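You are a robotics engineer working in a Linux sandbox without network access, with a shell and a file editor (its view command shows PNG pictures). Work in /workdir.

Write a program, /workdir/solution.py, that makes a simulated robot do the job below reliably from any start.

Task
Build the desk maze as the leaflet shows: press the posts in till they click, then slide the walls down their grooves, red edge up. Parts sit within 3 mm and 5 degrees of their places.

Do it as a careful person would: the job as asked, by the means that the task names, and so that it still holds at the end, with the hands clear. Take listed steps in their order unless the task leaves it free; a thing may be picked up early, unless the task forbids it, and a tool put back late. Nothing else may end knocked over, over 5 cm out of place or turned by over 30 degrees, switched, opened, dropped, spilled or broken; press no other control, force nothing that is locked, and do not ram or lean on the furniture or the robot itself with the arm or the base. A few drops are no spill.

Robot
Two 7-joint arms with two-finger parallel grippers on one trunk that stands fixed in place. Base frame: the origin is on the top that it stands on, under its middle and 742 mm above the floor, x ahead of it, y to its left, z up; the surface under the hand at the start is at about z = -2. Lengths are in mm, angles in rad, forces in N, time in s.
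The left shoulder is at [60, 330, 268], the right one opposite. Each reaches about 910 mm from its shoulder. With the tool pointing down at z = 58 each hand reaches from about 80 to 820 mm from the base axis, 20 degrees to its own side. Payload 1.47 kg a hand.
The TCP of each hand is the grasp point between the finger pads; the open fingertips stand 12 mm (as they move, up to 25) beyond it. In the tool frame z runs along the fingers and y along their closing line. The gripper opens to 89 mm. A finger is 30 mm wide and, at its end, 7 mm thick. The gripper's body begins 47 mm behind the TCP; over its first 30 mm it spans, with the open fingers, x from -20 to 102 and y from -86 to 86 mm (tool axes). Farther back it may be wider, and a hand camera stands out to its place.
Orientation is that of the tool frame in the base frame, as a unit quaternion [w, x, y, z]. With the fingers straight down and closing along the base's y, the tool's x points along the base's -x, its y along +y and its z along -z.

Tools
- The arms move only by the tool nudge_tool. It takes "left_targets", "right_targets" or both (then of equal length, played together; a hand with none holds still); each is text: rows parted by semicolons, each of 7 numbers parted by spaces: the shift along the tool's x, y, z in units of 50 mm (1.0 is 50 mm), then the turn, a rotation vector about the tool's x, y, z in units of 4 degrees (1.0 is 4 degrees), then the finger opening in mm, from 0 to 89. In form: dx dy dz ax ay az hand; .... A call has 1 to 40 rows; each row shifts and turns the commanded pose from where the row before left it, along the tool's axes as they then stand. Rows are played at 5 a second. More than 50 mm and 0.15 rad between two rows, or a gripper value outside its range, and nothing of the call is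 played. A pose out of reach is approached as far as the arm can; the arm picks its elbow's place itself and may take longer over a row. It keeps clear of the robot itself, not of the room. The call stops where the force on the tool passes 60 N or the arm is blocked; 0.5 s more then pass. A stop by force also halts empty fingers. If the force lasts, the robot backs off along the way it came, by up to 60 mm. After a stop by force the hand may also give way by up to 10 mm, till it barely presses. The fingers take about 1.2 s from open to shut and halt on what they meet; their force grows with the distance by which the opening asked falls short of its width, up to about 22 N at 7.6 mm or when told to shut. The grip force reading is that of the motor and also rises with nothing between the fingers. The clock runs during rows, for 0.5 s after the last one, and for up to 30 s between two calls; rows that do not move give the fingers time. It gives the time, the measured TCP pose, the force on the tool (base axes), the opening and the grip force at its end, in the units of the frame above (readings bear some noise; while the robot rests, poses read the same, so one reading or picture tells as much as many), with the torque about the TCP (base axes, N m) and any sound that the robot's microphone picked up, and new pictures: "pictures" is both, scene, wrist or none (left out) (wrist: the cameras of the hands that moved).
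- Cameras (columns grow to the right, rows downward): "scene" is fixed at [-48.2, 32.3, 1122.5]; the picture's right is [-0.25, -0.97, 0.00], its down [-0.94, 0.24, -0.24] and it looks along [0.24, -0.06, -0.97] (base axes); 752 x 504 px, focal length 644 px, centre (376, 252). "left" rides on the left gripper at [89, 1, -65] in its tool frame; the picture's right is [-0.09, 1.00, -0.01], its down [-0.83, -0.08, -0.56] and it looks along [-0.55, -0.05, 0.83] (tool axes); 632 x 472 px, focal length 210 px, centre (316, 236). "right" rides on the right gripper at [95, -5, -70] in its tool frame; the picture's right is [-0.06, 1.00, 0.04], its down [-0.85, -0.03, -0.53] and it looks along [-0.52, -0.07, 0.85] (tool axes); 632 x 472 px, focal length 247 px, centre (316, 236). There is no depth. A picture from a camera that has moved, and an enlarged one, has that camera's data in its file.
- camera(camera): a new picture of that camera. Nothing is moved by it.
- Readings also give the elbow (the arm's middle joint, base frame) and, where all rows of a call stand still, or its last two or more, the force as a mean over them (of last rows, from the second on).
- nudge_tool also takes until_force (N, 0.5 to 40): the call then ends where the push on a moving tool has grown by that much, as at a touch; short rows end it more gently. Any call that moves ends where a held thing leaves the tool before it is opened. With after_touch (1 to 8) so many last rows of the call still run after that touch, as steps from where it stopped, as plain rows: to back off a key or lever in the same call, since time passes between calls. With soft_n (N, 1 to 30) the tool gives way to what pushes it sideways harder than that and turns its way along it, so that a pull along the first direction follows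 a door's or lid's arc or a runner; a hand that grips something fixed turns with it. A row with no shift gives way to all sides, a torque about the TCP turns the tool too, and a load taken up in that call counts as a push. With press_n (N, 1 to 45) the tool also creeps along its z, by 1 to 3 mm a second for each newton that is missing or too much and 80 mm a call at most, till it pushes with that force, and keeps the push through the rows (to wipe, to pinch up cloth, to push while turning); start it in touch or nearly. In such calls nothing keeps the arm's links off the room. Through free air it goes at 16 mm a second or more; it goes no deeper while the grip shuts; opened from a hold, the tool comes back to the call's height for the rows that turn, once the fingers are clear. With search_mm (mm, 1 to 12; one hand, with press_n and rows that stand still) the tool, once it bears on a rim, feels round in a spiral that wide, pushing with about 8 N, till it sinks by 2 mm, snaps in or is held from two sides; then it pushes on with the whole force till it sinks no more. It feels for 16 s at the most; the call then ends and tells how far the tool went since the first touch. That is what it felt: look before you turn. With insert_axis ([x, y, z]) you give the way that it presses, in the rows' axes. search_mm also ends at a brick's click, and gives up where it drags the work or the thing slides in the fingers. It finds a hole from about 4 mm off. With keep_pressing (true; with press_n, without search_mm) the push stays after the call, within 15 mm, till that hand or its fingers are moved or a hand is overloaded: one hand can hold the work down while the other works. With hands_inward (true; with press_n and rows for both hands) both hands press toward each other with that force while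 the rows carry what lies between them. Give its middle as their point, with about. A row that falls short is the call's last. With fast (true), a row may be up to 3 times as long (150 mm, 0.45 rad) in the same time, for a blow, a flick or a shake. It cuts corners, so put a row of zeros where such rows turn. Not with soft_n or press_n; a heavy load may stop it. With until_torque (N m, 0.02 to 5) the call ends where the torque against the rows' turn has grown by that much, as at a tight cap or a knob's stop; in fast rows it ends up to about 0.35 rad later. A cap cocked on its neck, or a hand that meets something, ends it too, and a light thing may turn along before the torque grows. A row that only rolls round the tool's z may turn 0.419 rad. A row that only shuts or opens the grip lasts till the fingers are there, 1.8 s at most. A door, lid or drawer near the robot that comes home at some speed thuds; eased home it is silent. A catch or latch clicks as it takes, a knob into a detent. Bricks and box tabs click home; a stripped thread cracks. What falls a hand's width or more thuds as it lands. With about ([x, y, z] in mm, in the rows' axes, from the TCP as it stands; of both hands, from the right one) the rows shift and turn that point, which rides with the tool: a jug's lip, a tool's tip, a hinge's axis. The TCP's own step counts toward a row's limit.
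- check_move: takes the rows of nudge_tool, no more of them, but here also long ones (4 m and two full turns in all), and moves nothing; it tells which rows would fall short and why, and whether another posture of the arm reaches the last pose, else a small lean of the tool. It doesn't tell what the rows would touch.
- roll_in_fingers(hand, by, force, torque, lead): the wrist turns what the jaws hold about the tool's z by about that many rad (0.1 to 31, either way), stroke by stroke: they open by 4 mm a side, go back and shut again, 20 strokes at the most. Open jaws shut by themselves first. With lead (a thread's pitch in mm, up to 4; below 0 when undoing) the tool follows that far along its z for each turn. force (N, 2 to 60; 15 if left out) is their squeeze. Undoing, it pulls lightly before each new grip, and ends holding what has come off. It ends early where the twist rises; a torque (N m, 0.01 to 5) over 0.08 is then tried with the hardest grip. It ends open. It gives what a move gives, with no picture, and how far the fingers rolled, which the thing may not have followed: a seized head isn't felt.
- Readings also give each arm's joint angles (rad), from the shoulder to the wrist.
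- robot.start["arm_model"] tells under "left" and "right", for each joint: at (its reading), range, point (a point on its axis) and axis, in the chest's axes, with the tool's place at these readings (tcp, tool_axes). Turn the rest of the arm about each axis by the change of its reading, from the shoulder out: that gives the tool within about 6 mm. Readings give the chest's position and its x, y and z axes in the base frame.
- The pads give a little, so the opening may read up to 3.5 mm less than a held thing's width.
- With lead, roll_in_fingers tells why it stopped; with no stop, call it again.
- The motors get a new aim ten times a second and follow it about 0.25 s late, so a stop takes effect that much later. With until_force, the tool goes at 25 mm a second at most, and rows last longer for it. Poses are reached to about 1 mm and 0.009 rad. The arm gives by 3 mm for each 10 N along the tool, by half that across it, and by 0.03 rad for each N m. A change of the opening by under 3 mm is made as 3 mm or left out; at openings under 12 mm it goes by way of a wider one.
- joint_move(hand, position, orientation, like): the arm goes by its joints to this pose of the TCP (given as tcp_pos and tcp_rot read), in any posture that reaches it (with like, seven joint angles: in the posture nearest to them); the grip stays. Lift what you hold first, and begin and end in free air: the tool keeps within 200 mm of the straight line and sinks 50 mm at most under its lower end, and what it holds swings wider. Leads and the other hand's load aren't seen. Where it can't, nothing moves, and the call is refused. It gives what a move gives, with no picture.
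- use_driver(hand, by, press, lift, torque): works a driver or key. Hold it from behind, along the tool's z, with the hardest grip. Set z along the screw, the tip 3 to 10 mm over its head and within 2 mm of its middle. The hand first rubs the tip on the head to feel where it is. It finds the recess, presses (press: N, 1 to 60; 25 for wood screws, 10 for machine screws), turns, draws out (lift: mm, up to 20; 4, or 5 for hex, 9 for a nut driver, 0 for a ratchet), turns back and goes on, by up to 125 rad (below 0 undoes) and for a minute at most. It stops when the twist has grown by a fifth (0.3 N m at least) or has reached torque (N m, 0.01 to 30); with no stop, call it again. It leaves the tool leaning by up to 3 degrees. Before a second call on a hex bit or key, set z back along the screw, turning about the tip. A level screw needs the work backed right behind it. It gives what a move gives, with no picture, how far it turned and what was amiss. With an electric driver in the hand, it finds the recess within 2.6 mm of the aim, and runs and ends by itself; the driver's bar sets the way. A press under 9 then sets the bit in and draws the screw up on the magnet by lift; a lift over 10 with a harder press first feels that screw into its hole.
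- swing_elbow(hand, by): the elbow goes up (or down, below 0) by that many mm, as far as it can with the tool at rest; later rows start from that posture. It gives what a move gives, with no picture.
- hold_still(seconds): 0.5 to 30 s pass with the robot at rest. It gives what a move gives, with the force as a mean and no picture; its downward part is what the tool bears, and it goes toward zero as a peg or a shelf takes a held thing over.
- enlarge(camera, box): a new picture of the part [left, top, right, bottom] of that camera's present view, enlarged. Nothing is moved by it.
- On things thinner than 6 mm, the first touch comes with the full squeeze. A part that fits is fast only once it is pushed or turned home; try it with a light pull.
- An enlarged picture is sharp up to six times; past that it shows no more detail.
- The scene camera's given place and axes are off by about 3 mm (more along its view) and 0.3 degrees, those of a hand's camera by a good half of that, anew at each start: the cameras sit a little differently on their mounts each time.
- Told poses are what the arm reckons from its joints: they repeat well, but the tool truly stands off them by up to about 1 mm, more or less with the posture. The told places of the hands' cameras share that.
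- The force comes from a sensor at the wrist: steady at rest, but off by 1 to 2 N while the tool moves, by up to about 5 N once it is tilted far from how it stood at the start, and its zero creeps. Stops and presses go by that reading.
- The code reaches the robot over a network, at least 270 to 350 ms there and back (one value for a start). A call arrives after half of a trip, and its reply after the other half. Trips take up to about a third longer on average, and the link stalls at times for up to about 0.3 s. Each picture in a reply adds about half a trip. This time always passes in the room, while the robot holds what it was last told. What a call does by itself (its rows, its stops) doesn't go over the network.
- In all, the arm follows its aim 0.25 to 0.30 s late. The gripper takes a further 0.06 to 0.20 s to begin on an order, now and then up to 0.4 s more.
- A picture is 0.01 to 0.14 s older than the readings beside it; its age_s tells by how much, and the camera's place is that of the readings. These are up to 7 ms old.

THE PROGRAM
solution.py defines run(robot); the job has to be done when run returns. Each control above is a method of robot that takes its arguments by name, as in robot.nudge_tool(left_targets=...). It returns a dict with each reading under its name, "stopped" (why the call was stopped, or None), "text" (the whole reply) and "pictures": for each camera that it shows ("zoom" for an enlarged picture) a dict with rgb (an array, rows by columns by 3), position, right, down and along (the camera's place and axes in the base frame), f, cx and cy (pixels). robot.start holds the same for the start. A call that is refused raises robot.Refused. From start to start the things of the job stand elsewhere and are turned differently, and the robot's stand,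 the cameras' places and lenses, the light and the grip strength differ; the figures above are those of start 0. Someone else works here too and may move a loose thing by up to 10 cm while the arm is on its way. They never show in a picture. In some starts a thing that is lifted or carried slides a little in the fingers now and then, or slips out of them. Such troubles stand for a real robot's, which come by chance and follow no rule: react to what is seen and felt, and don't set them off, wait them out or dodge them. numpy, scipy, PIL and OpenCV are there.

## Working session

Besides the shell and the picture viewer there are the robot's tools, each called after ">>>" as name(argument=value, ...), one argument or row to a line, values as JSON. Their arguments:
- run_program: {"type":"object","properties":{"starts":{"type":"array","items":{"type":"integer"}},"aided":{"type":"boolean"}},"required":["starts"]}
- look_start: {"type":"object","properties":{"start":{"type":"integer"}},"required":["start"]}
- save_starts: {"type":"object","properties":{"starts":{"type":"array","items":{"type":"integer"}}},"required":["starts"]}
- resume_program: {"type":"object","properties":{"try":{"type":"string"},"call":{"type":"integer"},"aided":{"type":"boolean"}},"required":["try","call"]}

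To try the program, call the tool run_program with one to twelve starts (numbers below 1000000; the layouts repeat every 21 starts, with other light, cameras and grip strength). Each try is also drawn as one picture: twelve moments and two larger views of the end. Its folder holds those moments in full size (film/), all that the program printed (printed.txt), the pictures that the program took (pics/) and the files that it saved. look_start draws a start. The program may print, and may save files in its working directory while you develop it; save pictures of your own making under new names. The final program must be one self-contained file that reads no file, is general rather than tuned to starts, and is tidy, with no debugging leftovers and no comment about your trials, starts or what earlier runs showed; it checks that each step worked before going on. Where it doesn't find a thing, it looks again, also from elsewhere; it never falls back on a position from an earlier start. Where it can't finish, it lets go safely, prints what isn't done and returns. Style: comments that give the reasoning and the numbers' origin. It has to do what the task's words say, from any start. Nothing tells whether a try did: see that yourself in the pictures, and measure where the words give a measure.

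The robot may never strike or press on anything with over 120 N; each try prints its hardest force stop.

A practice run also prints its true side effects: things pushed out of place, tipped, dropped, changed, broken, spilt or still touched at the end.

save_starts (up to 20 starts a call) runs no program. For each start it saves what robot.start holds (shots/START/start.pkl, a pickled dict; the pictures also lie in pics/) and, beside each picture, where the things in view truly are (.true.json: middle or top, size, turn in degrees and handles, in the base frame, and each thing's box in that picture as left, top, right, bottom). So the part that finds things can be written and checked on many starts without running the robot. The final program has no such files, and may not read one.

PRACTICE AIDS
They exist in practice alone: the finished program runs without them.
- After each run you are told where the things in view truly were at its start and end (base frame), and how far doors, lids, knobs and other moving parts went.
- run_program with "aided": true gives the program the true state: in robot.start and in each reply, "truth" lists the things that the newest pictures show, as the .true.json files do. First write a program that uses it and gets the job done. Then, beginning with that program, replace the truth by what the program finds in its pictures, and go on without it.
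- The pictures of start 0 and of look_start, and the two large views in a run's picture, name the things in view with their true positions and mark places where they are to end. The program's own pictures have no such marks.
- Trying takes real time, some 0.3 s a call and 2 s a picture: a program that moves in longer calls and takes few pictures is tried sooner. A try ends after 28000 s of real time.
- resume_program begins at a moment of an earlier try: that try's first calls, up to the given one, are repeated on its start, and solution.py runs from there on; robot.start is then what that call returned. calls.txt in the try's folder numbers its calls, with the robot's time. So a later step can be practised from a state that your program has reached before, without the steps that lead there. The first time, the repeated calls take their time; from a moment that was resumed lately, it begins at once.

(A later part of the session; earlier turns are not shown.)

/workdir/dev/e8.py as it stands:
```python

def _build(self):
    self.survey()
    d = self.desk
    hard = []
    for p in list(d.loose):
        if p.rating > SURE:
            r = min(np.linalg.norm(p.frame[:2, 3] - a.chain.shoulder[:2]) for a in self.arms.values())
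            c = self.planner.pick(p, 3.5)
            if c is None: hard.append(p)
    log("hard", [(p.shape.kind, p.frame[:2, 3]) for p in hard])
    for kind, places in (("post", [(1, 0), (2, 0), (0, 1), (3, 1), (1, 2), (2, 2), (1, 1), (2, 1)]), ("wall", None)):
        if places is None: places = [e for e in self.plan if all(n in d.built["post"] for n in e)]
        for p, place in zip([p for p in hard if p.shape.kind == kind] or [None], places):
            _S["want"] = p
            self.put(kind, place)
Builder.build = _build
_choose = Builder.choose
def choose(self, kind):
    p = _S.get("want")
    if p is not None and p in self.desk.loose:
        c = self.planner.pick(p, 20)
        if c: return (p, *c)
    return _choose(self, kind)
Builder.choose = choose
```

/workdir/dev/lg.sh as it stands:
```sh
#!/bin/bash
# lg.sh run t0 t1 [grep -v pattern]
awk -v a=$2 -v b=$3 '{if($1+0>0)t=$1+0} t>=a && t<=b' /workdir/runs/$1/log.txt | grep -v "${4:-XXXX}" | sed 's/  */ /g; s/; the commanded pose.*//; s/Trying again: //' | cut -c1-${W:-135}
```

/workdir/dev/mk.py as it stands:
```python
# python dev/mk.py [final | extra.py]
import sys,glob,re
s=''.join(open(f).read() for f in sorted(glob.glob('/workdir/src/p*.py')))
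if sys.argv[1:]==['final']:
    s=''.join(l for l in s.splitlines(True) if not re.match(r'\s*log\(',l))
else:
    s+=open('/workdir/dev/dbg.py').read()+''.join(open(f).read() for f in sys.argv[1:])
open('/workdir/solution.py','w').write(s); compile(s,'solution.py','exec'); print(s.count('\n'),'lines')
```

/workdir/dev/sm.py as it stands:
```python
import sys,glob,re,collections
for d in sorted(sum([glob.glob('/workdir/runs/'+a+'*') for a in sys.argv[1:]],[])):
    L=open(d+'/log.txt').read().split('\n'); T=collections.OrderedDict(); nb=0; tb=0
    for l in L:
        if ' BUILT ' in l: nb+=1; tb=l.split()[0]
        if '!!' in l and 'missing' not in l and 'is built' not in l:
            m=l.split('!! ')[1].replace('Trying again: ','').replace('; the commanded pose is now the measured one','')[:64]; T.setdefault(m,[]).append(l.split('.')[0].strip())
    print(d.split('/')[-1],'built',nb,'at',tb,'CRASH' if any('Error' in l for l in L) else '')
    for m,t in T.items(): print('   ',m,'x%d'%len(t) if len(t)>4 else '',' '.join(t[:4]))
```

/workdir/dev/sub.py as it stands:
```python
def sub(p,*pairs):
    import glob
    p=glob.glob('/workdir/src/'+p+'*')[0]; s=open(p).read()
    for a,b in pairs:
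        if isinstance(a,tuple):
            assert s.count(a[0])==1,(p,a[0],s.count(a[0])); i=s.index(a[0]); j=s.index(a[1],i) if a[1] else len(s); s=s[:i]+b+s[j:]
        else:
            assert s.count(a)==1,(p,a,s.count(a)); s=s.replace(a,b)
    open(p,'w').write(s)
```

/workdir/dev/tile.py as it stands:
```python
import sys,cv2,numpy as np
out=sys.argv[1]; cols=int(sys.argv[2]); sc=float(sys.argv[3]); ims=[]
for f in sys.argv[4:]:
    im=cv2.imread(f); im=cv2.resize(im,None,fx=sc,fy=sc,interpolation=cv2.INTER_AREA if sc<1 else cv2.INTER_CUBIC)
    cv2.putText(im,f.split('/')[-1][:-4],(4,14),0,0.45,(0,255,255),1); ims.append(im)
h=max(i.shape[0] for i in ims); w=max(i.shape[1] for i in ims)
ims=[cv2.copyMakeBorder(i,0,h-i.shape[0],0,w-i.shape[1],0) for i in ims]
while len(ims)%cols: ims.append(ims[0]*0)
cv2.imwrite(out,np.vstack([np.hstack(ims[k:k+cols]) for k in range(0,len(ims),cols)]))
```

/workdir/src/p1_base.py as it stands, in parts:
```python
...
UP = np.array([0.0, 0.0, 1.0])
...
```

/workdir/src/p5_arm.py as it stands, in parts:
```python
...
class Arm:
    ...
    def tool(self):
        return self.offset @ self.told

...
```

>>> run_program(
  starts=[67,72,65,68],
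  aided=true,
)

```text
start 67: the program ran to its end; ended at 1251 s after 542 calls; force stops 0; side effects: none; picture: runs/019_start67/film.png
truly, at the start (base frame, mm): short wall middle [573.0, 297.0, 19.0], turned -49.0 degrees; short wall middle [63.0, -115.0, 19.0], turned 61.0 degrees; short wall middle [554.0, 433.0, 19.0], turned 112.0 degrees; short wall middle [408.0, -296.0, 19.0], turned -8.0 degrees; short wall middle [454.0, 201.0, 19.0], turned 9.0 degrees; short wall middle [114.0, -257.0, 19.0], turned 168.0 degrees; short wall middle [358.0, 196.0, 19.0], turned -49.0 degrees; short wall middle [236.0, -321.0, 19.0], turned 155.0 degrees; short wall middle [226.0, 398.0, 19.0], turned 134.0 degrees; short wall middle [472.0, -20.0, 19.0], turned -95.0 degrees; short wall middle [71.0, 165.0, 19.0], turned -10.0 degrees; short wall middle [345.0, -527.0, 19.0], turned 128.0 degrees; grooved post middle [449.0, 244.0, 6.0], turned 25.0 degrees; grooved post middle [81.0, 55.0, 6.0], turned -47.0 degrees; grooved post middle [116.0, 236.0, 6.0], turned 91.0 degrees; grooved post middle [240.0, 269.0, 6.0], turned 45.0 degrees
truly, at the end (base frame, mm): short wall middle [573.0, 297.0, 19.0], turned -49.0 degrees; short wall middle [63.0, -115.0, 19.0], turned 61.0 degrees; short wall middle [554.0, 433.0, 19.0], turned 112.0 degrees; short wall middle [408.0, -296.0, 19.0], turned -8.0 degrees; short wall middle [454.0, 201.0, 19.0], turned 9.0 degrees; short wall middle [114.0, -257.0, 19.0], turned 168.0 degrees; short wall middle [358.0, 196.0, 19.0], turned -49.0 degrees; short wall middle [236.0, -321.0, 19.0], turned 155.0 degrees; short wall middle [226.0, 398.0, 19.0], turned 134.0 degrees; short wall middle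 [472.0, -20.0, 19.0], turned -95.0 degrees; short wall middle [71.0, 165.0, 19.0], turned -10.0 degrees; short wall middle [345.0, -527.0, 19.0], turned 128.0 degrees; grooved post middle [155.0, -19.0, 23.0], turned 180.0 degrees; grooved post middle [81.0, 55.0, 6.0], turned -47.0 degrees; grooved post middle [188.0, 296.0, 6.0], turned 57.0 degrees; grooved post middle [240.0, 269.0, 6.0], turned 45.0 degrees
Not finished: the post at (1, 0) would not go in.
Posts missing: [(1, 0), (2, 0), (0, 1), (1, 1), (2, 1), (3, 1), (1, 2), (2, 2)]
Walls missing: [((1, 0), (1, 1)), ((2, 1), (2, 2)), ((0, 2), (1, 2)), ((1, 2), (2, 2)), ((2, 2), (3, 2)), ((0, 0), (0, 1)), ((3, 0), (3, 1)), ((0, 1), (0, 2)), ((3, 1), (3, 2)), ((0, 0), (1, 0)), ((1, 0), (2, 0)), ((2, 0), (3, 0))]

start 72: the program ran to its end; ended at 1119 s after 480 calls; force stops 0; side effects: none; picture: runs/019_start72/film.png
truly, at the start (base frame, mm): short wall middle [264.0, 288.0, 13.0], turned -64.0 degrees; short wall middle [448.0, -185.0, 13.0], turned -11.0 degrees; short wall middle [168.0, 298.0, 13.0], turned -9.0 degrees; short wall middle [421.0, -295.0, 13.0], turned 3.0 degrees; short wall middle [529.0, 329.0, 13.0], turned -72.0 degrees; short wall middle [152.0, -272.0, 13.0], turned 97.0 degrees; short wall middle [350.0, 492.0, 13.0], turned -153.0 degrees; short wall middle [124.0, -51.0, 13.0], turned 97.0 degrees; short wall middle [402.0, 273.0, 13.0], turned 101.0 degrees; short wall middle [421.0, -250.0, 13.0], turned 6.0 degrees; short wall middle [466.0, 347.0, 13.0], turned -82.0 degrees; short wall middle [534.0, -129.0, 13.0], turned -84.0 degrees; grooved post middle [458.0, 250.0, 0.0], turned 149.0 degrees; grooved post middle [200.0, 451.0, 0.0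], turned 131.0 degrees; grooved post middle [157.0, 390.0, 0.0], turned 178.0 degrees; grooved post middle [146.0, 194.0, 0.0], turned 15.0 degrees
truly, at the end (base frame, mm): short wall middle [264.0, 288.0, 13.0], turned -64.0 degrees; short wall middle [448.0, -185.0, 13.0], turned -11.0 degrees; short wall middle [168.0, 298.0, 13.0], turned -9.0 degrees; short wall middle [421.0, -295.0, 13.0], turned 3.0 degrees; short wall middle [529.0, 329.0, 13.0], turned -72.0 degrees; short wall middle [152.0, -272.0, 13.0], turned 97.0 degrees; short wall middle [350.0, 492.0, 13.0], turned -153.0 degrees; short wall middle [124.0, -51.0, 13.0], turned 97.0 degrees; short wall middle [402.0, 273.0, 13.0], turned 101.0 degrees; short wall middle [421.0, -250.0, 13.0], turned 6.0 degrees; short wall middle [466.0, 347.0, 13.0], turned -82.0 degrees; short wall middle [534.0, -129.0, 13.0], turned -84.0 degrees; grooved post middle [458.0, 250.0, 0.0], turned 149.0 degrees; grooved post middle [200.0, 451.0, 0.0], turned 131.0 degrees; grooved post middle [157.0, 390.0, 0.0], turned 178.0 degrees; grooved post middle [453.0, -470.0, 17.0], turned 180.0 degrees
A post has slipped out of the right hand.
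Not finished: the post at (1, 0) would not go in.
Posts missing: [(1, 0), (2, 0), (0, 1), (1, 1), (2, 1), (3, 1), (1, 2), (2, 2)]
Walls missing: [((1, 0), (1, 1)), ((2, 1), (2, 2)), ((0, 2), (1, 2)), ((1, 2), (2, 2)), ((2, 2), (3, 2)), ((0, 0), (0, 1)), ((3, 0), (3, 1)), ((0, 1), (0, 2)), ((3, 1), (3, 2)), ((0, 0), (1, 0)), ((1, 0), (2, 0)), ((2, 0), (3, 0))]

start 65: the program ran to its end; ended at 1403 s after 555 calls; force stops 0; side effects: none; picture: runs/019_start65/film.png
truly, at the start (base frame, mm): short wall middle [429.0, 532.0, 12.0], turned 76.0 degrees; short wall middle [134.0, 253.0, 12.0], turned -91.0 degrees; short wall middle [333.0, 326.0, 12.0], turned -31.0 degrees; short wall middle [341.0, -209.0, 12.0], turned 45.0 degrees; short wall middle [434.0, 340.0, 12.0], turned 103.0 degrees; short wall middle [396.0, -423.0, 12.0], turned 22.0 degrees; short wall middle [180.0, 449.0, 12.0], turned -53.0 degrees; short wall middle [84.0, -119.0, 12.0], turned -6.0 degrees; short wall middle [522.0, 384.0, 12.0], turned 82.0 degrees; short wall middle [418.0, -197.0, 12.0], turned -99.0 degrees; grooved post middle [217.0, 278.0, 0.0], turned -135.0 degrees; grooved post middle [385.0, 369.0, 0.0], turned -111.0 degrees; grooved post middle [498.0, 298.0, 0.0], turned -103.0 degrees; grooved post middle [554.0, -232.0, 0.0], turned -173.0 degrees; grooved post middle [218.0, -305.0, 0.0], turned -21.0 degrees; grooved post middle [191.0, -379.0, 0.0], turned -70.0 degrees
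truly, at the end (base frame, mm): short wall middle [429.0, 532.0, 12.0], turned 76.0 degrees; short wall middle [158.0, 103.0, 12.0], turned -100.0 degrees; short wall middle [134.0, 253.0, 12.0], turned -91.0 degrees; short wall middle [187.0, -38.0, 12.0], turned 57.0 degrees; short wall middle [333.0, 326.0, 12.0], turned -31.0 degrees; short wall middle [341.0, -209.0, 12.0], turned 45.0 degrees; short wall middle [434.0, 340.0, 12.0], turned 103.0 degrees; short wall middle [396.0, -423.0, 12.0], turned 22.0 degrees; short wall middle [180.0, 449.0, 12.0], turned -53.0 degrees; short wall middle [84.0, -119.0, 12.0], turned -6.0 degrees; short wall middle [522.0, 384.0, 12.0], turned 82.0 degrees; short wall middle [418.0, -197.0, 12.0], turned -99.0 degrees; grooved post middle [217.0, 278.0, 0.0], turned -135.0 degrees; grooved post middle [385.0, 369.0, 0.0], turned -111.0 degrees; grooved post middle [507.0, -403.0, 16.0], turned 180.0 degrees; grooved post middle [480.0, -282.0, 16.0], turned 180.0 degrees
Not finished: the post at (1, 0) would not go in.
Posts missing: [(1, 0), (2, 0), (0, 1), (1, 1), (2, 1), (3, 1), (1, 2), (2, 2)]
Walls missing: [((1, 0), (1, 1)), ((2, 1), (2, 2)), ((0, 2), (1, 2)), ((1, 2), (2, 2)), ((2, 2), (3, 2)), ((0, 0), (0, 1)), ((3, 0), (3, 1)), ((0, 1), (0, 2)), ((3, 1), (3, 2)), ((0, 0), (1, 0)), ((1, 0), (2, 0)), ((2, 0), (3, 0))]

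start 68: the program ran to its end; ended at 1346 s after 555 calls; force stops 0; side effects: none; picture: runs/019_start68/film.png
truly, at the start (base frame, mm): short wall middle [372.0, 261.0, 11.0], turned -60.0 degrees; short wall middle [293.0, -239.0, 11.0], turned -53.0 degrees; short wall middle [450.0, 261.0, 11.0], turned -6.0 degrees; short wall middle [138.0, 39.0, 11.0], turned 35.0 degrees; short wall middle [59.0, 162.0, 11.0], turned -173.0 degrees; short wall middle [95.0, -96.0, 11.0], turned 164.0 degrees; short wall middle [583.0, 217.0, 11.0], turned 145.0 degrees; short wall middle [461.0, -340.0, 11.0], turned -136.0 degrees; short wall middle [429.0, 412.0, 11.0], turned 177.0 degrees; short wall middle [289.0, -508.0, 11.0], turned -25.0 degrees; short wall middle [234.0, 240.0, 11.0], turned -26.0 degrees; short wall middle [405.0, -245.0, 11.0], turned -47.0 degrees; grooved post middle [497.0, 181.0, 0.0], turned 41.0 degrees; grooved post middle [449.0, 211.0, 0.0], turned 101.0 degrees; grooved post middle [504.0, 121.0, 0.0], turned -63.0 degrees; grooved post middle [568.0, 348.0, 0.0], turned -64.0 degrees
truly, at the end (base frame, mm): short wall middle [372.0, 261.0, 11.0], turned -60.0 degrees; short wall middle [293.0, -239.0, 11.0], turned -53.0 degrees; short wall middle [450.0, 261.0, 11.0], turned -6.0 degrees; short wall middle [138.0, 39.0, 11.0], turned 35.0 degrees; short wall middle [59.0, 162.0, 11.0], turned -173.0 degrees; short wall middle [95.0, -96.0, 11.0], turned 164.0 degrees; short wall middle [583.0, 217.0, 11.0], turned 145.0 degrees; short wall middle [461.0, -340.0, 11.0], turned -136.0 degrees; short wall middle [429.0, 412.0, 11.0], turned 177.0 degrees; short wall middle [289.0, -508.0,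 11.0], turned -25.0 degrees; short wall middle [234.0, 240.0, 11.0], turned -26.0 degrees; short wall middle [405.0, -245.0, 11.0], turned -47.0 degrees; grooved post middle [385.0, -300.0, 0.0], turned 132.0 degrees; grooved post middle [401.0, -324.0, 0.0], turned 162.0 degrees; grooved post middle [415.0, -452.0, 15.0], turned 180.0 degrees; grooved post middle [380.0, -476.0, 15.0], turned 180.0 degrees
A post has slipped out of the left hand.
Not finished: the post at (1, 0) would not go in.
Posts missing: [(1, 0), (2, 0), (0, 1), (1, 1), (2, 1), (3, 1), (1, 2), (2, 2)]
Walls missing: [((1, 0), (1, 1)), ((2, 1), (2, 2)), ((0, 2), (1, 2)), ((1, 2), (2, 2)), ((2, 2), (3, 2)), ((0, 0), (0, 1)), ((3, 0), (3, 1)), ((0, 1), (0, 2)), ((3, 1), (3, 2)), ((0, 0), (1, 0)), ((1, 0), (2, 0)), ((2, 0), (3, 0))]
```

```bash
cd /workdir/dev; python sm.py 019; ./lg.sh 019_start67 90 330 | head -40
```

```text
019_start65 built 0 at 0 
    the place (1, 0) of the board is not to be seen x12 159 185 206 231
    there is no post where one was seen x19 407 536 797 841
    Not finished: the post at (1, 0) would not go in.  1394
019_start67 built 0 at 0 
    the fingers have missed the post  130
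    there is no post where one was seen x5 139 389 925 946
    the place (1, 0) of the board is not to be seen x20 303 322 340 362
    Not finished: the post at (1, 0) would not go in.  1234
019_start68 built 0 at 0 
    the place (1, 0) of the board is not to be seen x17 183 376 396 415
    the peg does not touch the board where it should  207
    A post has slipped out of the left hand.  208
    there is no post where one was seen  467 707 967 1211
    the left arm finds no way  1337 1342
    Not finished: the post at (1, 0) would not go in.  1342
019_start72 built 0 at 0 
    the place (1, 0) of the board is not to be seen x17 176 197 214 234
    there is no post where one was seen  389 424 462 946
    stopped (right hand): the held thing left the tool  789
    A post has slipped out of the right hand.  790
    Not finished: the post at (1, 0) would not go in.  1095
 94.7 plan (((1,0),(1,1)),((2,1),(2,2))) 
 94.7 hard ((post,[113.3 232.0]),(post,[449.9 240.0]),(post,[237.7 266.6]),(post,[74.5 52.5]),(wall,[113.8 -257.9]),(post,[144.4 -411.8
 94.7 fetch post [113.3 232.0 6.44] 0.64 left 5.37 (False,0,-0.44,0.00,-12,6.00) 0 [1.24 -0.76 0.00 2.90 -0.07 1.43 -0.13] 
 113.7 examine post [116.9 232.3 6.51] [1.54 -9.89 0.07] [-1.00 -0.00 -0.00] 0.78 true [0.00 -0.50 -0.50] d001
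 113.7 take left 8.75 (False,1,-0.61,0.00,0,6.00) 0 
 128.1 gripped -0.11 0.00 12.88 [-0.30 -0.35 0.24] 
 130.0 !! the fingers have missed the post
 132.4 fetch post [116.9 232.3 6.51] 2.00 left 11.15 (False,1,-0.61,0.00,0,3.00) 0 [1.23 -0.56 -0.00 2.82 -0.08 1.48 -0.11] 
 139.8 examine post [111.7 229.1 6.44] [-5.18 -3.18 -0.07] [-1.00 -0.00 0.00] 0.11 true [76.7 62.6 -0.40] d002
 139.8 !! there is no post where one was seen
 253.7 fetch post [432.3 -387.0 6.44] 0.74 right 0.75 (False,0,0.00,0.00,-15,6.00) 0 [-0.19 -0.17 0.00 2.50 0.00 0.81 1.38] 
 264.8 examine post [430.9 -384.6 6.50] [0.68 -1.63 0.06] [-1.00 0.00 0.00] 0.83 true [-349.4 443.8 -0.50] d003
 264.8 take right 0.75 (False,0,0.00,0.00,-15,6.00) 0 
 276.9 gripped -0.53 12.90 12.88 [-0.27 -0.07 -0.08] 
 281.8 inspect post [-0.84 -0.02 -0.94] [0.00 0.16 0.09] 0.67 true [52.0 258.7 134.8] d004
 292.4 taken 12.90 [0.16 -0.19 0.47] [-0.07 0.07 0.06] 
 303.3 inspect post [0.50 -0.18 0.12] [-0.00 0.21 -0.01] 0.84 true [-163.6 -0.90 59.2] d005
 303.3 unseen (1,0) true [-148.8 23.6 -26.2] d006
 303.3 !! the place (1, 0) of the board is not to be seen
 322.7 inspect post [0.32 -0.21 0.10] [-0.01 0.07 -0.01] 0.80 true [-0.60 0.80 1.70] d007
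 322.7 unseen (1,0) true [11.2 -2.40 31.8] d008
 322.7 !! the place (1, 0) of the board is not to be seen
```

```bash
cd /workdir/dev; R=../runs; python tile.py ../view/a.png 3 0.7 $R/019_start67/d001.jpg $R/019_start67/d005.jpg $R/019_start67/d007.jpg $R/019_start65/d003.jpg $R/019_start72/d00[35].jpg; grep -h "take\|gripped" $R/019*/log.txt | grep -v taken | grep -A1 "take.*,-\?0\.[1-9]" | cut -c1-110
```

```text
 119.6 take left 3.51 (False,0,0.14,0.00,-19,6.00) 0 
 131.8 gripped -0.51 12.20 12.30 [0.15 -1.05 0.22] 
--
 113.7 take left 8.75 (False,1,-0.61,0.00,0,6.00) 0 
 128.1 gripped -0.11 0.00 12.88 [-0.30 -0.35 0.24] 
--
 128.9 take left 6.80 (False,1,0.61,0.00,-8,6.00) 0 
 145.6 gripped -0.71 12.80 12.77 [0.51 -0.19 -0.61] 
```

View /workdir/view/a.png

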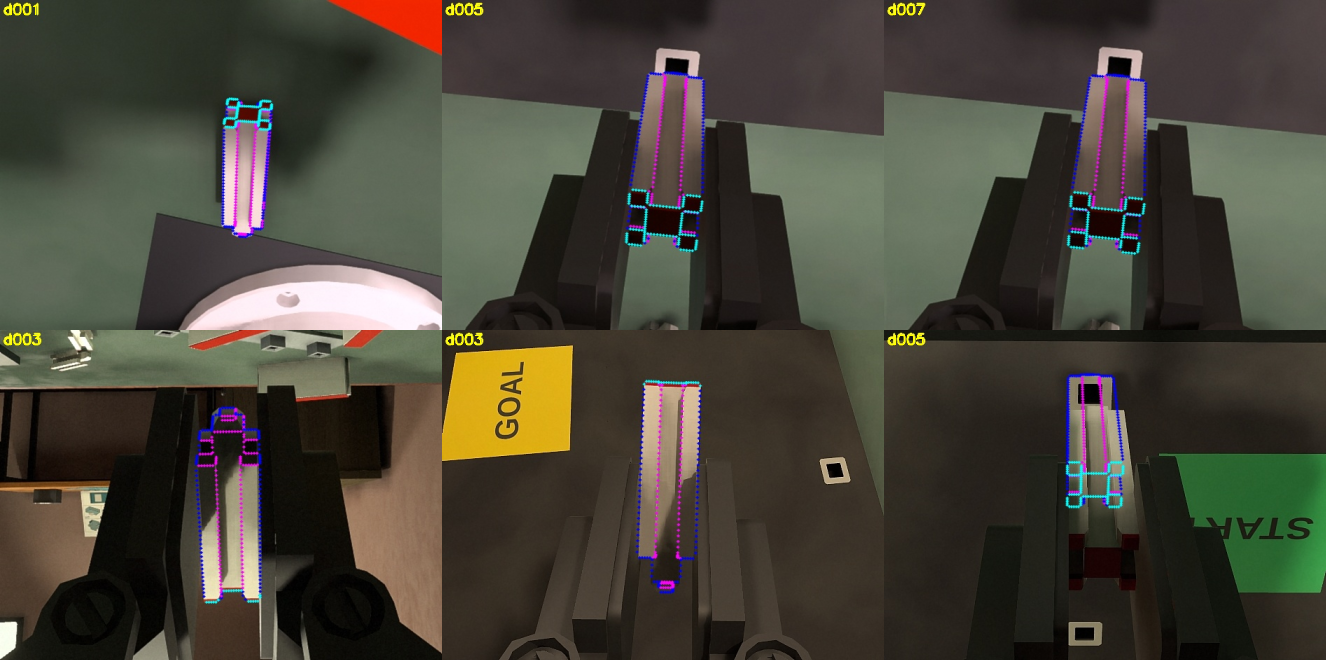

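```bash
cd /workdir/dev; python - <<'EOF'
from sub import sub
sub('p8',('12 * np.cross(UP, way.tool[:3, 1])','12 * np.cross(way.tool[:3, 1], UP)'))
EOF
python mk.py e8.py; R=../runs/019_start67; grep -n "camera\|enlarge" $R/calls.txt | sed -n 14,26p | cut -c1-100; ls $R/pics | grep png | sed -n 14,30p | tr '\n' ' '
```

```text
1935 lines
38:38 95.6 s enlarge
41:41 114.0 s camera
42:42 114.7 s enlarge
53:53 140.1 s camera
54:54 140.8 s enlarge
57:57 148.1 s camera
60:60 157.2 s camera
63:63 168.8 s camera
66:66 178.5 s camera
69:69 188.4 s camera
72:72 197.7 s camera
75:75 203.9 s camera
78:78 210.3 s camera
038_right.png 041_right.png 049_right.png 050_zoom.png 054_left.png 055_zoom.png 069_left.png 070_zoom.png 074_left.png 078_right.png 082_left.png 086_right.png 090_left.png 093_right.png 097_left.png 100_right.png 104_left.png 
```

>>> run_program(
  starts=[72],
  aided=true,
)

```text
start 72: the program ran to its end; ended at 513 s after 253 calls; force stops 0; side effects: none; picture: runs/020_start72/film.png
truly, at the start (base frame, mm): short wall middle [264.0, 288.0, 13.0], turned -64.0 degrees; short wall middle [448.0, -185.0, 13.0], turned -11.0 degrees; short wall middle [168.0, 298.0, 13.0], turned -9.0 degrees; short wall middle [421.0, -295.0, 13.0], turned 3.0 degrees; short wall middle [529.0, 329.0, 13.0], turned -72.0 degrees; short wall middle [152.0, -272.0, 13.0], turned 97.0 degrees; short wall middle [350.0, 492.0, 13.0], turned -153.0 degrees; short wall middle [124.0, -51.0, 13.0], turned 97.0 degrees; short wall middle [402.0, 273.0, 13.0], turned 101.0 degrees; short wall middle [421.0, -250.0, 13.0], turned 6.0 degrees; short wall middle [466.0, 347.0, 13.0], turned -82.0 degrees; short wall middle [534.0, -129.0, 13.0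], turned -84.0 degrees; grooved post middle [458.0, 250.0, 0.0], turned 149.0 degrees; grooved post middle [200.0, 451.0, 0.0], turned 131.0 degrees; grooved post middle [157.0, 390.0, 0.0], turned 178.0 degrees; grooved post middle [146.0, 194.0, 0.0], turned 15.0 degrees
truly, at the end (base frame, mm): short wall middle [264.0, 288.0, 13.0], turned -64.0 degrees; short wall middle [448.0, -185.0, 13.0], turned -11.0 degrees; short wall middle [452.0, -469.0, 13.0], turned 179.0 degrees; short wall middle [421.0, -295.0, 13.0], turned 3.0 degrees; short wall middle [529.0, 329.0, 13.0], turned -72.0 degrees; short wall middle [258.0, 1.0, 30.0], turned 96.0 degrees; short wall middle [247.0, 103.0, 30.0], turned 96.0 degrees; short wall middle [124.0, -51.0, 13.0], turned 97.0 degrees; short wall middle [402.0, 273.0, 13.0], turned 101.0 degrees; short wall middle [421.0, -250.0, 13.0], turned 6.0 degrees; short wall middle [466.0, 347.0, 13.0], turned -82.0 degrees; short wall middle [534.0, -129.0, 13.0], turned -84.0 degrees; grooved post middle [458.0, 250.0, 0.0], turned 149.0 degrees; grooved post middle [264.0, -49.0, 26.0], turned -174.0 degrees; grooved post middle [157.0, 390.0, 0.0], turned 178.0 degrees; grooved post middle [252.0, 52.0, 26.0], turned -174.0 degrees
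The maze is built.
```

```bash
cd /workdir/dev; ./lg.sh 020_start72 90 630 | sed 's/ true \[.*\]//' ; R=../runs/019_start67;  python tile.py ../view/a.png 2 1 $R/pics/069_left.png $R/pics/074_left.png
```

```text
 98.5 plan (((1,0),(1,1)),((2,1),(2,2))) 
 98.5 hard ((wall,[169.2 298.2]),(post,[142.6 190.5]),(post,[203.4 449.4]),(wall,[153.0 -272.3])) 
 98.5 fetch post [142.6 190.5 0.23] 0.69 left 6.26 (False,0,-0.61,0.00,-8,6.00) 0 [1.80 -0.72 0.00 2.96 -0.44 1.37 -0.62] 
 120.3 examine post [142.8 191.6 0.29] [-5.96 -4.93 0.06] [-1.00 0.00 0.00] 0.88 d001
 120.3 fetch post [142.8 191.6 0.29] 2.00 left 8.10 (False,1,0.61,0.00,-8,6.00) 0 [0.27 -0.72 -0.00 2.96 0.43 1.37 -2.52] 
 132.4 examine post [143.2 191.6 0.26] [0.43 -0.03 -0.03] [-1.00 -0.00 -0.00] 0.74 d002
 132.4 take left 6.82 (False,1,0.61,0.00,-8,6.00) 0 
 149.2 gripped -0.48 12.80 12.78 [-0.06 0.17 -0.38] 
 153.9 inspect post [0.50 0.03 -0.06] [0.01 -0.08 -0.03] 0.69 d003
 167.2 taken 12.80 [0.32 0.04 0.30] [0.06 -0.01 -0.20] 
 180.2 inspect post [-0.22 0.21 -0.28] [0.01 -0.02 -0.04] 0.74 d004
 184.9 felt -0.21 
 184.9 inspect post [-0.32 -0.16 -0.21] [0.02 -0.02 -0.03] 0.74 d005
 184.9 socket (1,0) right [-0.23 0.22 0.00] 
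 190.9 settled [-0.37 0.34 10.1] [-0.25 -0.04 0.04] 
 192.9 lowered 4.00 [0.03 0.44 1.22] [0.10 -0.10 0.70] 
 194.7 pressed 18.00 True [-0.27 -0.26 -0.08] [0.10 0.20 0.30] 
 198.1 sits [-0.55 -0.14 -0.32] 
 198.1 BUILT post (1,0) 
 198.1 fetch post [203.4 449.4 0.23] 0.64 left 4.64 (False,0,-0.44,0.00,-12,6.00) 0 [-0.25 -0.62 0.00 2.87 -0.32 1.23 -0.62] 
 211.5 examine post [204.9 448.7 0.26] [5.54 -2.65 0.03] [-1.00 -0.00 0.00] 0.84 d006
 211.5 fetch post [204.9 448.7 0.26] 2.00 left 5.81 (False,0,0.44,0.00,-19,6.00) 0 [-0.33 -0.74 0.00 2.94 -0.35 1.25 2.41] 
 220.6 examine post [204.7 448.6 0.28] [-0.25 -0.12 0.03] [-1.00 0.00 0.00] 0.66 d007
 220.6 take left 4.75 (False,0,0.44,0.00,-19,6.00) 0 
 237.2 gripped -0.68 12.80 12.78 [-0.46 -0.26 -0.98] 
 242.0 inspect post [0.68 0.13 0.26] [-0.01 -0.19 0.11] 0.76 d008
 250.0 taken 12.80 [0.33 0.16 0.43] [-0.04 -0.03 -0.18] 
 259.1 inspect post [0.14 0.44 0.37] [0.00 -0.08 -0.09] 0.83 d009
 263.6 felt -0.65 
 263.6 inspect post [0.66 0.83 -0.65] [0.01 -0.35 -0.07] 0.70 d010
 263.6 socket (2,0) right [0.04 -0.75 0.00] 
 269.4 settled [0.07 -0.02 9.82] [-0.03 0.29 -0.09] 
 271.0 lowered 4.00 [0.17 -0.12 6.82] [0.40 0.40 0.10] 
 273.1 lowered 12.00 [0.44 -0.32 -0.09] [1.00 0.10 0.10] 
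 276.4 sits [0.15 0.02 -0.32] 
 276.4 BUILT post (2,0) 
 276.4 fetch wall [169.9 298.0 13.0] 1.12 left 5.54 (False,0,-0.26,-0.42,-20,6.00) 0 [0.66 -0.73 0.00 2.92 -0.22 1.40 0.66] 
 286.9 examine wall [169.3 297.7 12.9] [-0.33 -0.52 -0.06] [0.00 0.00 1.00] 0.89 d011
 286.9 take left 5.54 (False,0,-0.26,-0.42,-20,6.00) 0 
 299.6 gripped -0.20 12.80 12.78 [-0.53 0.15 0.30] 
 305.3 inspect wall [0.39 0.36 0.16] [0.01 -0.07 0.14] 0.27 d012
 305.3 SLID wall [12.2 0.45 10.3] [-0.01 30.7 0.06] 0.65 d013
 305.3 tops ((0,0),(1,0)) left [-0.26 0.08 0.00] [-0.09 -0.69 0.00] 
 310.4 inspect wall [-0.39 -0.62 -0.34] [-0.00 0.35 -0.10] 0.67 d014
 310.4 SLID wall [2.72 -0.65 3.33] [-0.02 6.90 -0.05] 0.85 d015
 310.4 near [-0.15 -0.36 0.00] 
 312.6 settled [0.54 0.94 40.2] [0.23 0.01 0.02] 
 313.9 lowered 4.00 [-0.49 -0.47 38.7] [-1.40 -1.50 1.20] 
 313.9 !! the wall does not go down
 322.9 inspect wall [0.53 -0.10 -0.18] [-0.01 -0.15 0.01] 0.87 d016
 330.7 taken 12.80 [-0.33 -0.00 0.25] [0.11 -0.00 0.14] 
 339.6 inspect wall [0.01 0.32 0.65] [0.01 0.27 0.05] 0.40 d017
 339.6 SLID wall [-0.47 0.38 4.26] [0.00 -5.71 0.10] 0.66 d018
 339.6 unseen (0,0) d019
 339.6 !! the place (0, 0) of the board is not to be seen
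 351.3 board again [360.4 12.5 10.9 -1.46 1.06] 
 358.5 inspect wall [-0.43 -0.20 -0.74] [0.04 -0.10 -0.44] 0.67 d020
 358.5 unseen (0,0) d021
 358.5 !! the place (0, 0) of the board is not to be seen
 368.5 board again [360.0 12.6 10.9 -1.46 1.06] 
 376.4 inspect wall [0.56 1.11 0.67] [0.01 0.10 -0.11] 0.74 d022
 376.4 unseen (0,0) d023
 376.4 !! the place (0, 0) of the board is not to be seen
 387.6 board again [359.8 12.4 10.9 -1.46 1.06] 
 387.6 set down [460.6 -469.0 44.0] 
 403.0 fetch wall [351.3 491.7 13.0] 1.39 left 0.67 (False,1,0.00,0.00,0,6.00) 0 [-0.51 -0.32 -0.00 2.66 0.00 0.80 -0.04] 
 408.9 examine wall [351.3 491.9 13.1] [0.27 -0.42 0.05] [-0.00 -0.00 1.00] 0.80 d024
 408.9 take left 0.67 (False,1,0.00,0.00,0,6.00) 0 
 419.3 gripped 0.02 12.80 12.78 [0.29 -0.23 0.41] 
 426.1 inspect wall [0.43 -0.15 0.37] [0.07 0.30 -0.18] 0.82 d025
 426.1 tops ((0,0),(1,0)) left [0.10 0.04 0.00] [0.29 -0.59 0.00] 
 431.6 inspect wall [0.09 0.20 -0.35] [0.02 0.02 0.14] 0.84 d026
 431.6 near [0.02 -0.07 0.00] 
 433.7 settled [0.15 0.42 40.4] [0.17 -0.05 -0.10] 
 438.4 lowered 4.00 [0.23 -0.50 -0.00] [0.10 -1.00 0.80] 
 442.1 sits 60 1.00 
 442.1 BUILT wall ((0,0),(1,0)) 
 442.1 fetch wall [153.0 -272.3 13.0] 0.68 right 5.75 (False,0,0.26,0.42,20,6.00) 0 [0.71 -0.68 0.00 2.89 0.01 1.42 2.11] 
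 454.0 examine wall [152.8 -272.3 13.1] [-0.19 -0.02 0.10] [-0.00 -0.00 1.00] 0.95 d027
 454.0 take right 5.75 (False,0,0.26,0.42,20,6.00) 0 
 467.6 gripped 0.67 12.80 12.78 [-0.20 -0.65 0.96] 
 473.0 inspect wall [0.77 0.24 0.62] [0.06 -0.10 -0.45] 0.78 d028
 473.0 unseen (1,0) d029
 473.0 !! the place (1, 0) of the board is not to be seen
 485.6 board again [360.2 12.5 10.9 -1.46 1.06] 
 492.8 inspect wall [-0.52 0.94 -0.29] [0.05 -0.30 0.08] 0.81 d030
 492.8 tops ((1,0),(2,0)) right [-0.40 -0.16 0.00] [-0.40 -0.65 0.00] 
 497.6 inspect wall [0.28 -0.84 0.15] [0.06 -0.22 -0.12] 0.67 d031
 497.6 near [-0.49 -0.75 0.00] 
 499.9 settled [0.09 -0.49 40.4] [-0.09 0.06 -0.11] 
 504.6 lowered 7.00 [-0.32 -0.66 0.09] [0.10 0.30 0.60] 
 508.1 sits 60 1.00 
 508.1 BUILT wall ((1,0),(2,0)) 
 508.1 !! The maze is built.
```

View /workdir/view/a.png

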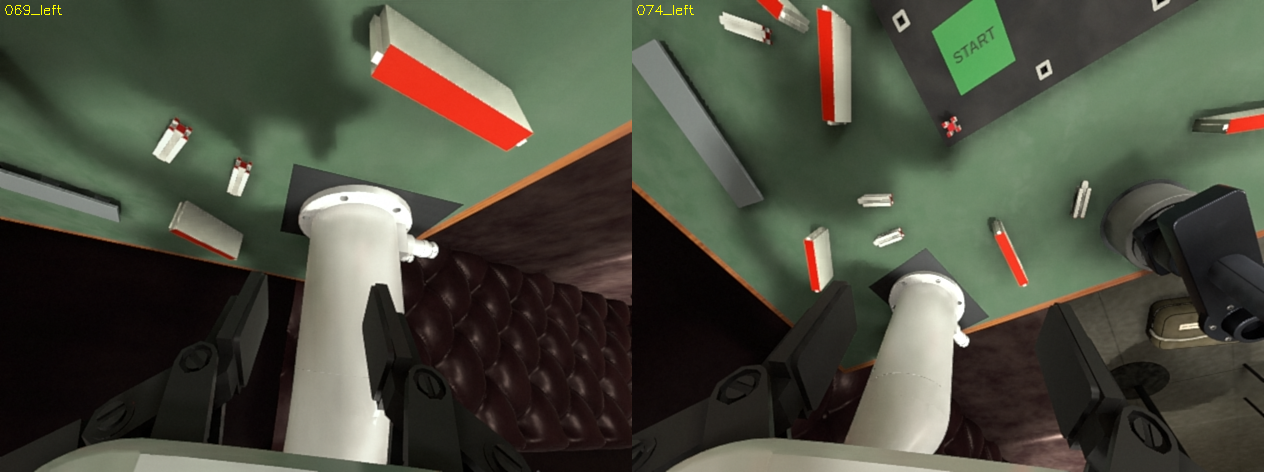

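```bash
cd /workdir/dev; R=../runs/020_start72;  python tile.py ../view/a.png 4 0.62 $R/d01[35689].jpg $R/d02[0139].jpg $R/d022.jpg $R/d03[01].jpg; grep "d01[3-8]\|d02[02]" $R/log.txt | cut -c1-130
```

```text
 305.3 SLID wall [12.2 0.45 10.3] [-0.01 30.7 0.06] 0.65 true [7.70 0.60 4.50] d013
 310.4 inspect wall [-0.39 -0.62 -0.34] [-0.00 0.35 -0.10] 0.67 true [7.10 0.80 4.80] d014
 310.4 SLID wall [2.72 -0.65 3.33] [-0.02 6.90 -0.05] 0.85 true [4.00 0.80 1.10] d015
 322.9 inspect wall [0.53 -0.10 -0.18] [-0.01 -0.15 0.01] 0.87 true [4.00 -0.10 2.10] d016
 339.6 inspect wall [0.01 0.32 0.65] [0.01 0.27 0.05] 0.40 true [-1.10 0.30 3.50] d017
 339.6 SLID wall [-0.47 0.38 4.26] [0.00 -5.71 0.10] 0.66 true [-0.60 0.30 -0.10] d018
 358.5 inspect wall [-0.43 -0.20 -0.74] [0.04 -0.10 -0.44] 0.67 true [0.20 -0.30 -0.20] d020
 376.4 inspect wall [0.56 1.11 0.67] [0.01 0.10 -0.11] 0.74 true [-0.40 -0.50 0.50] d022
```

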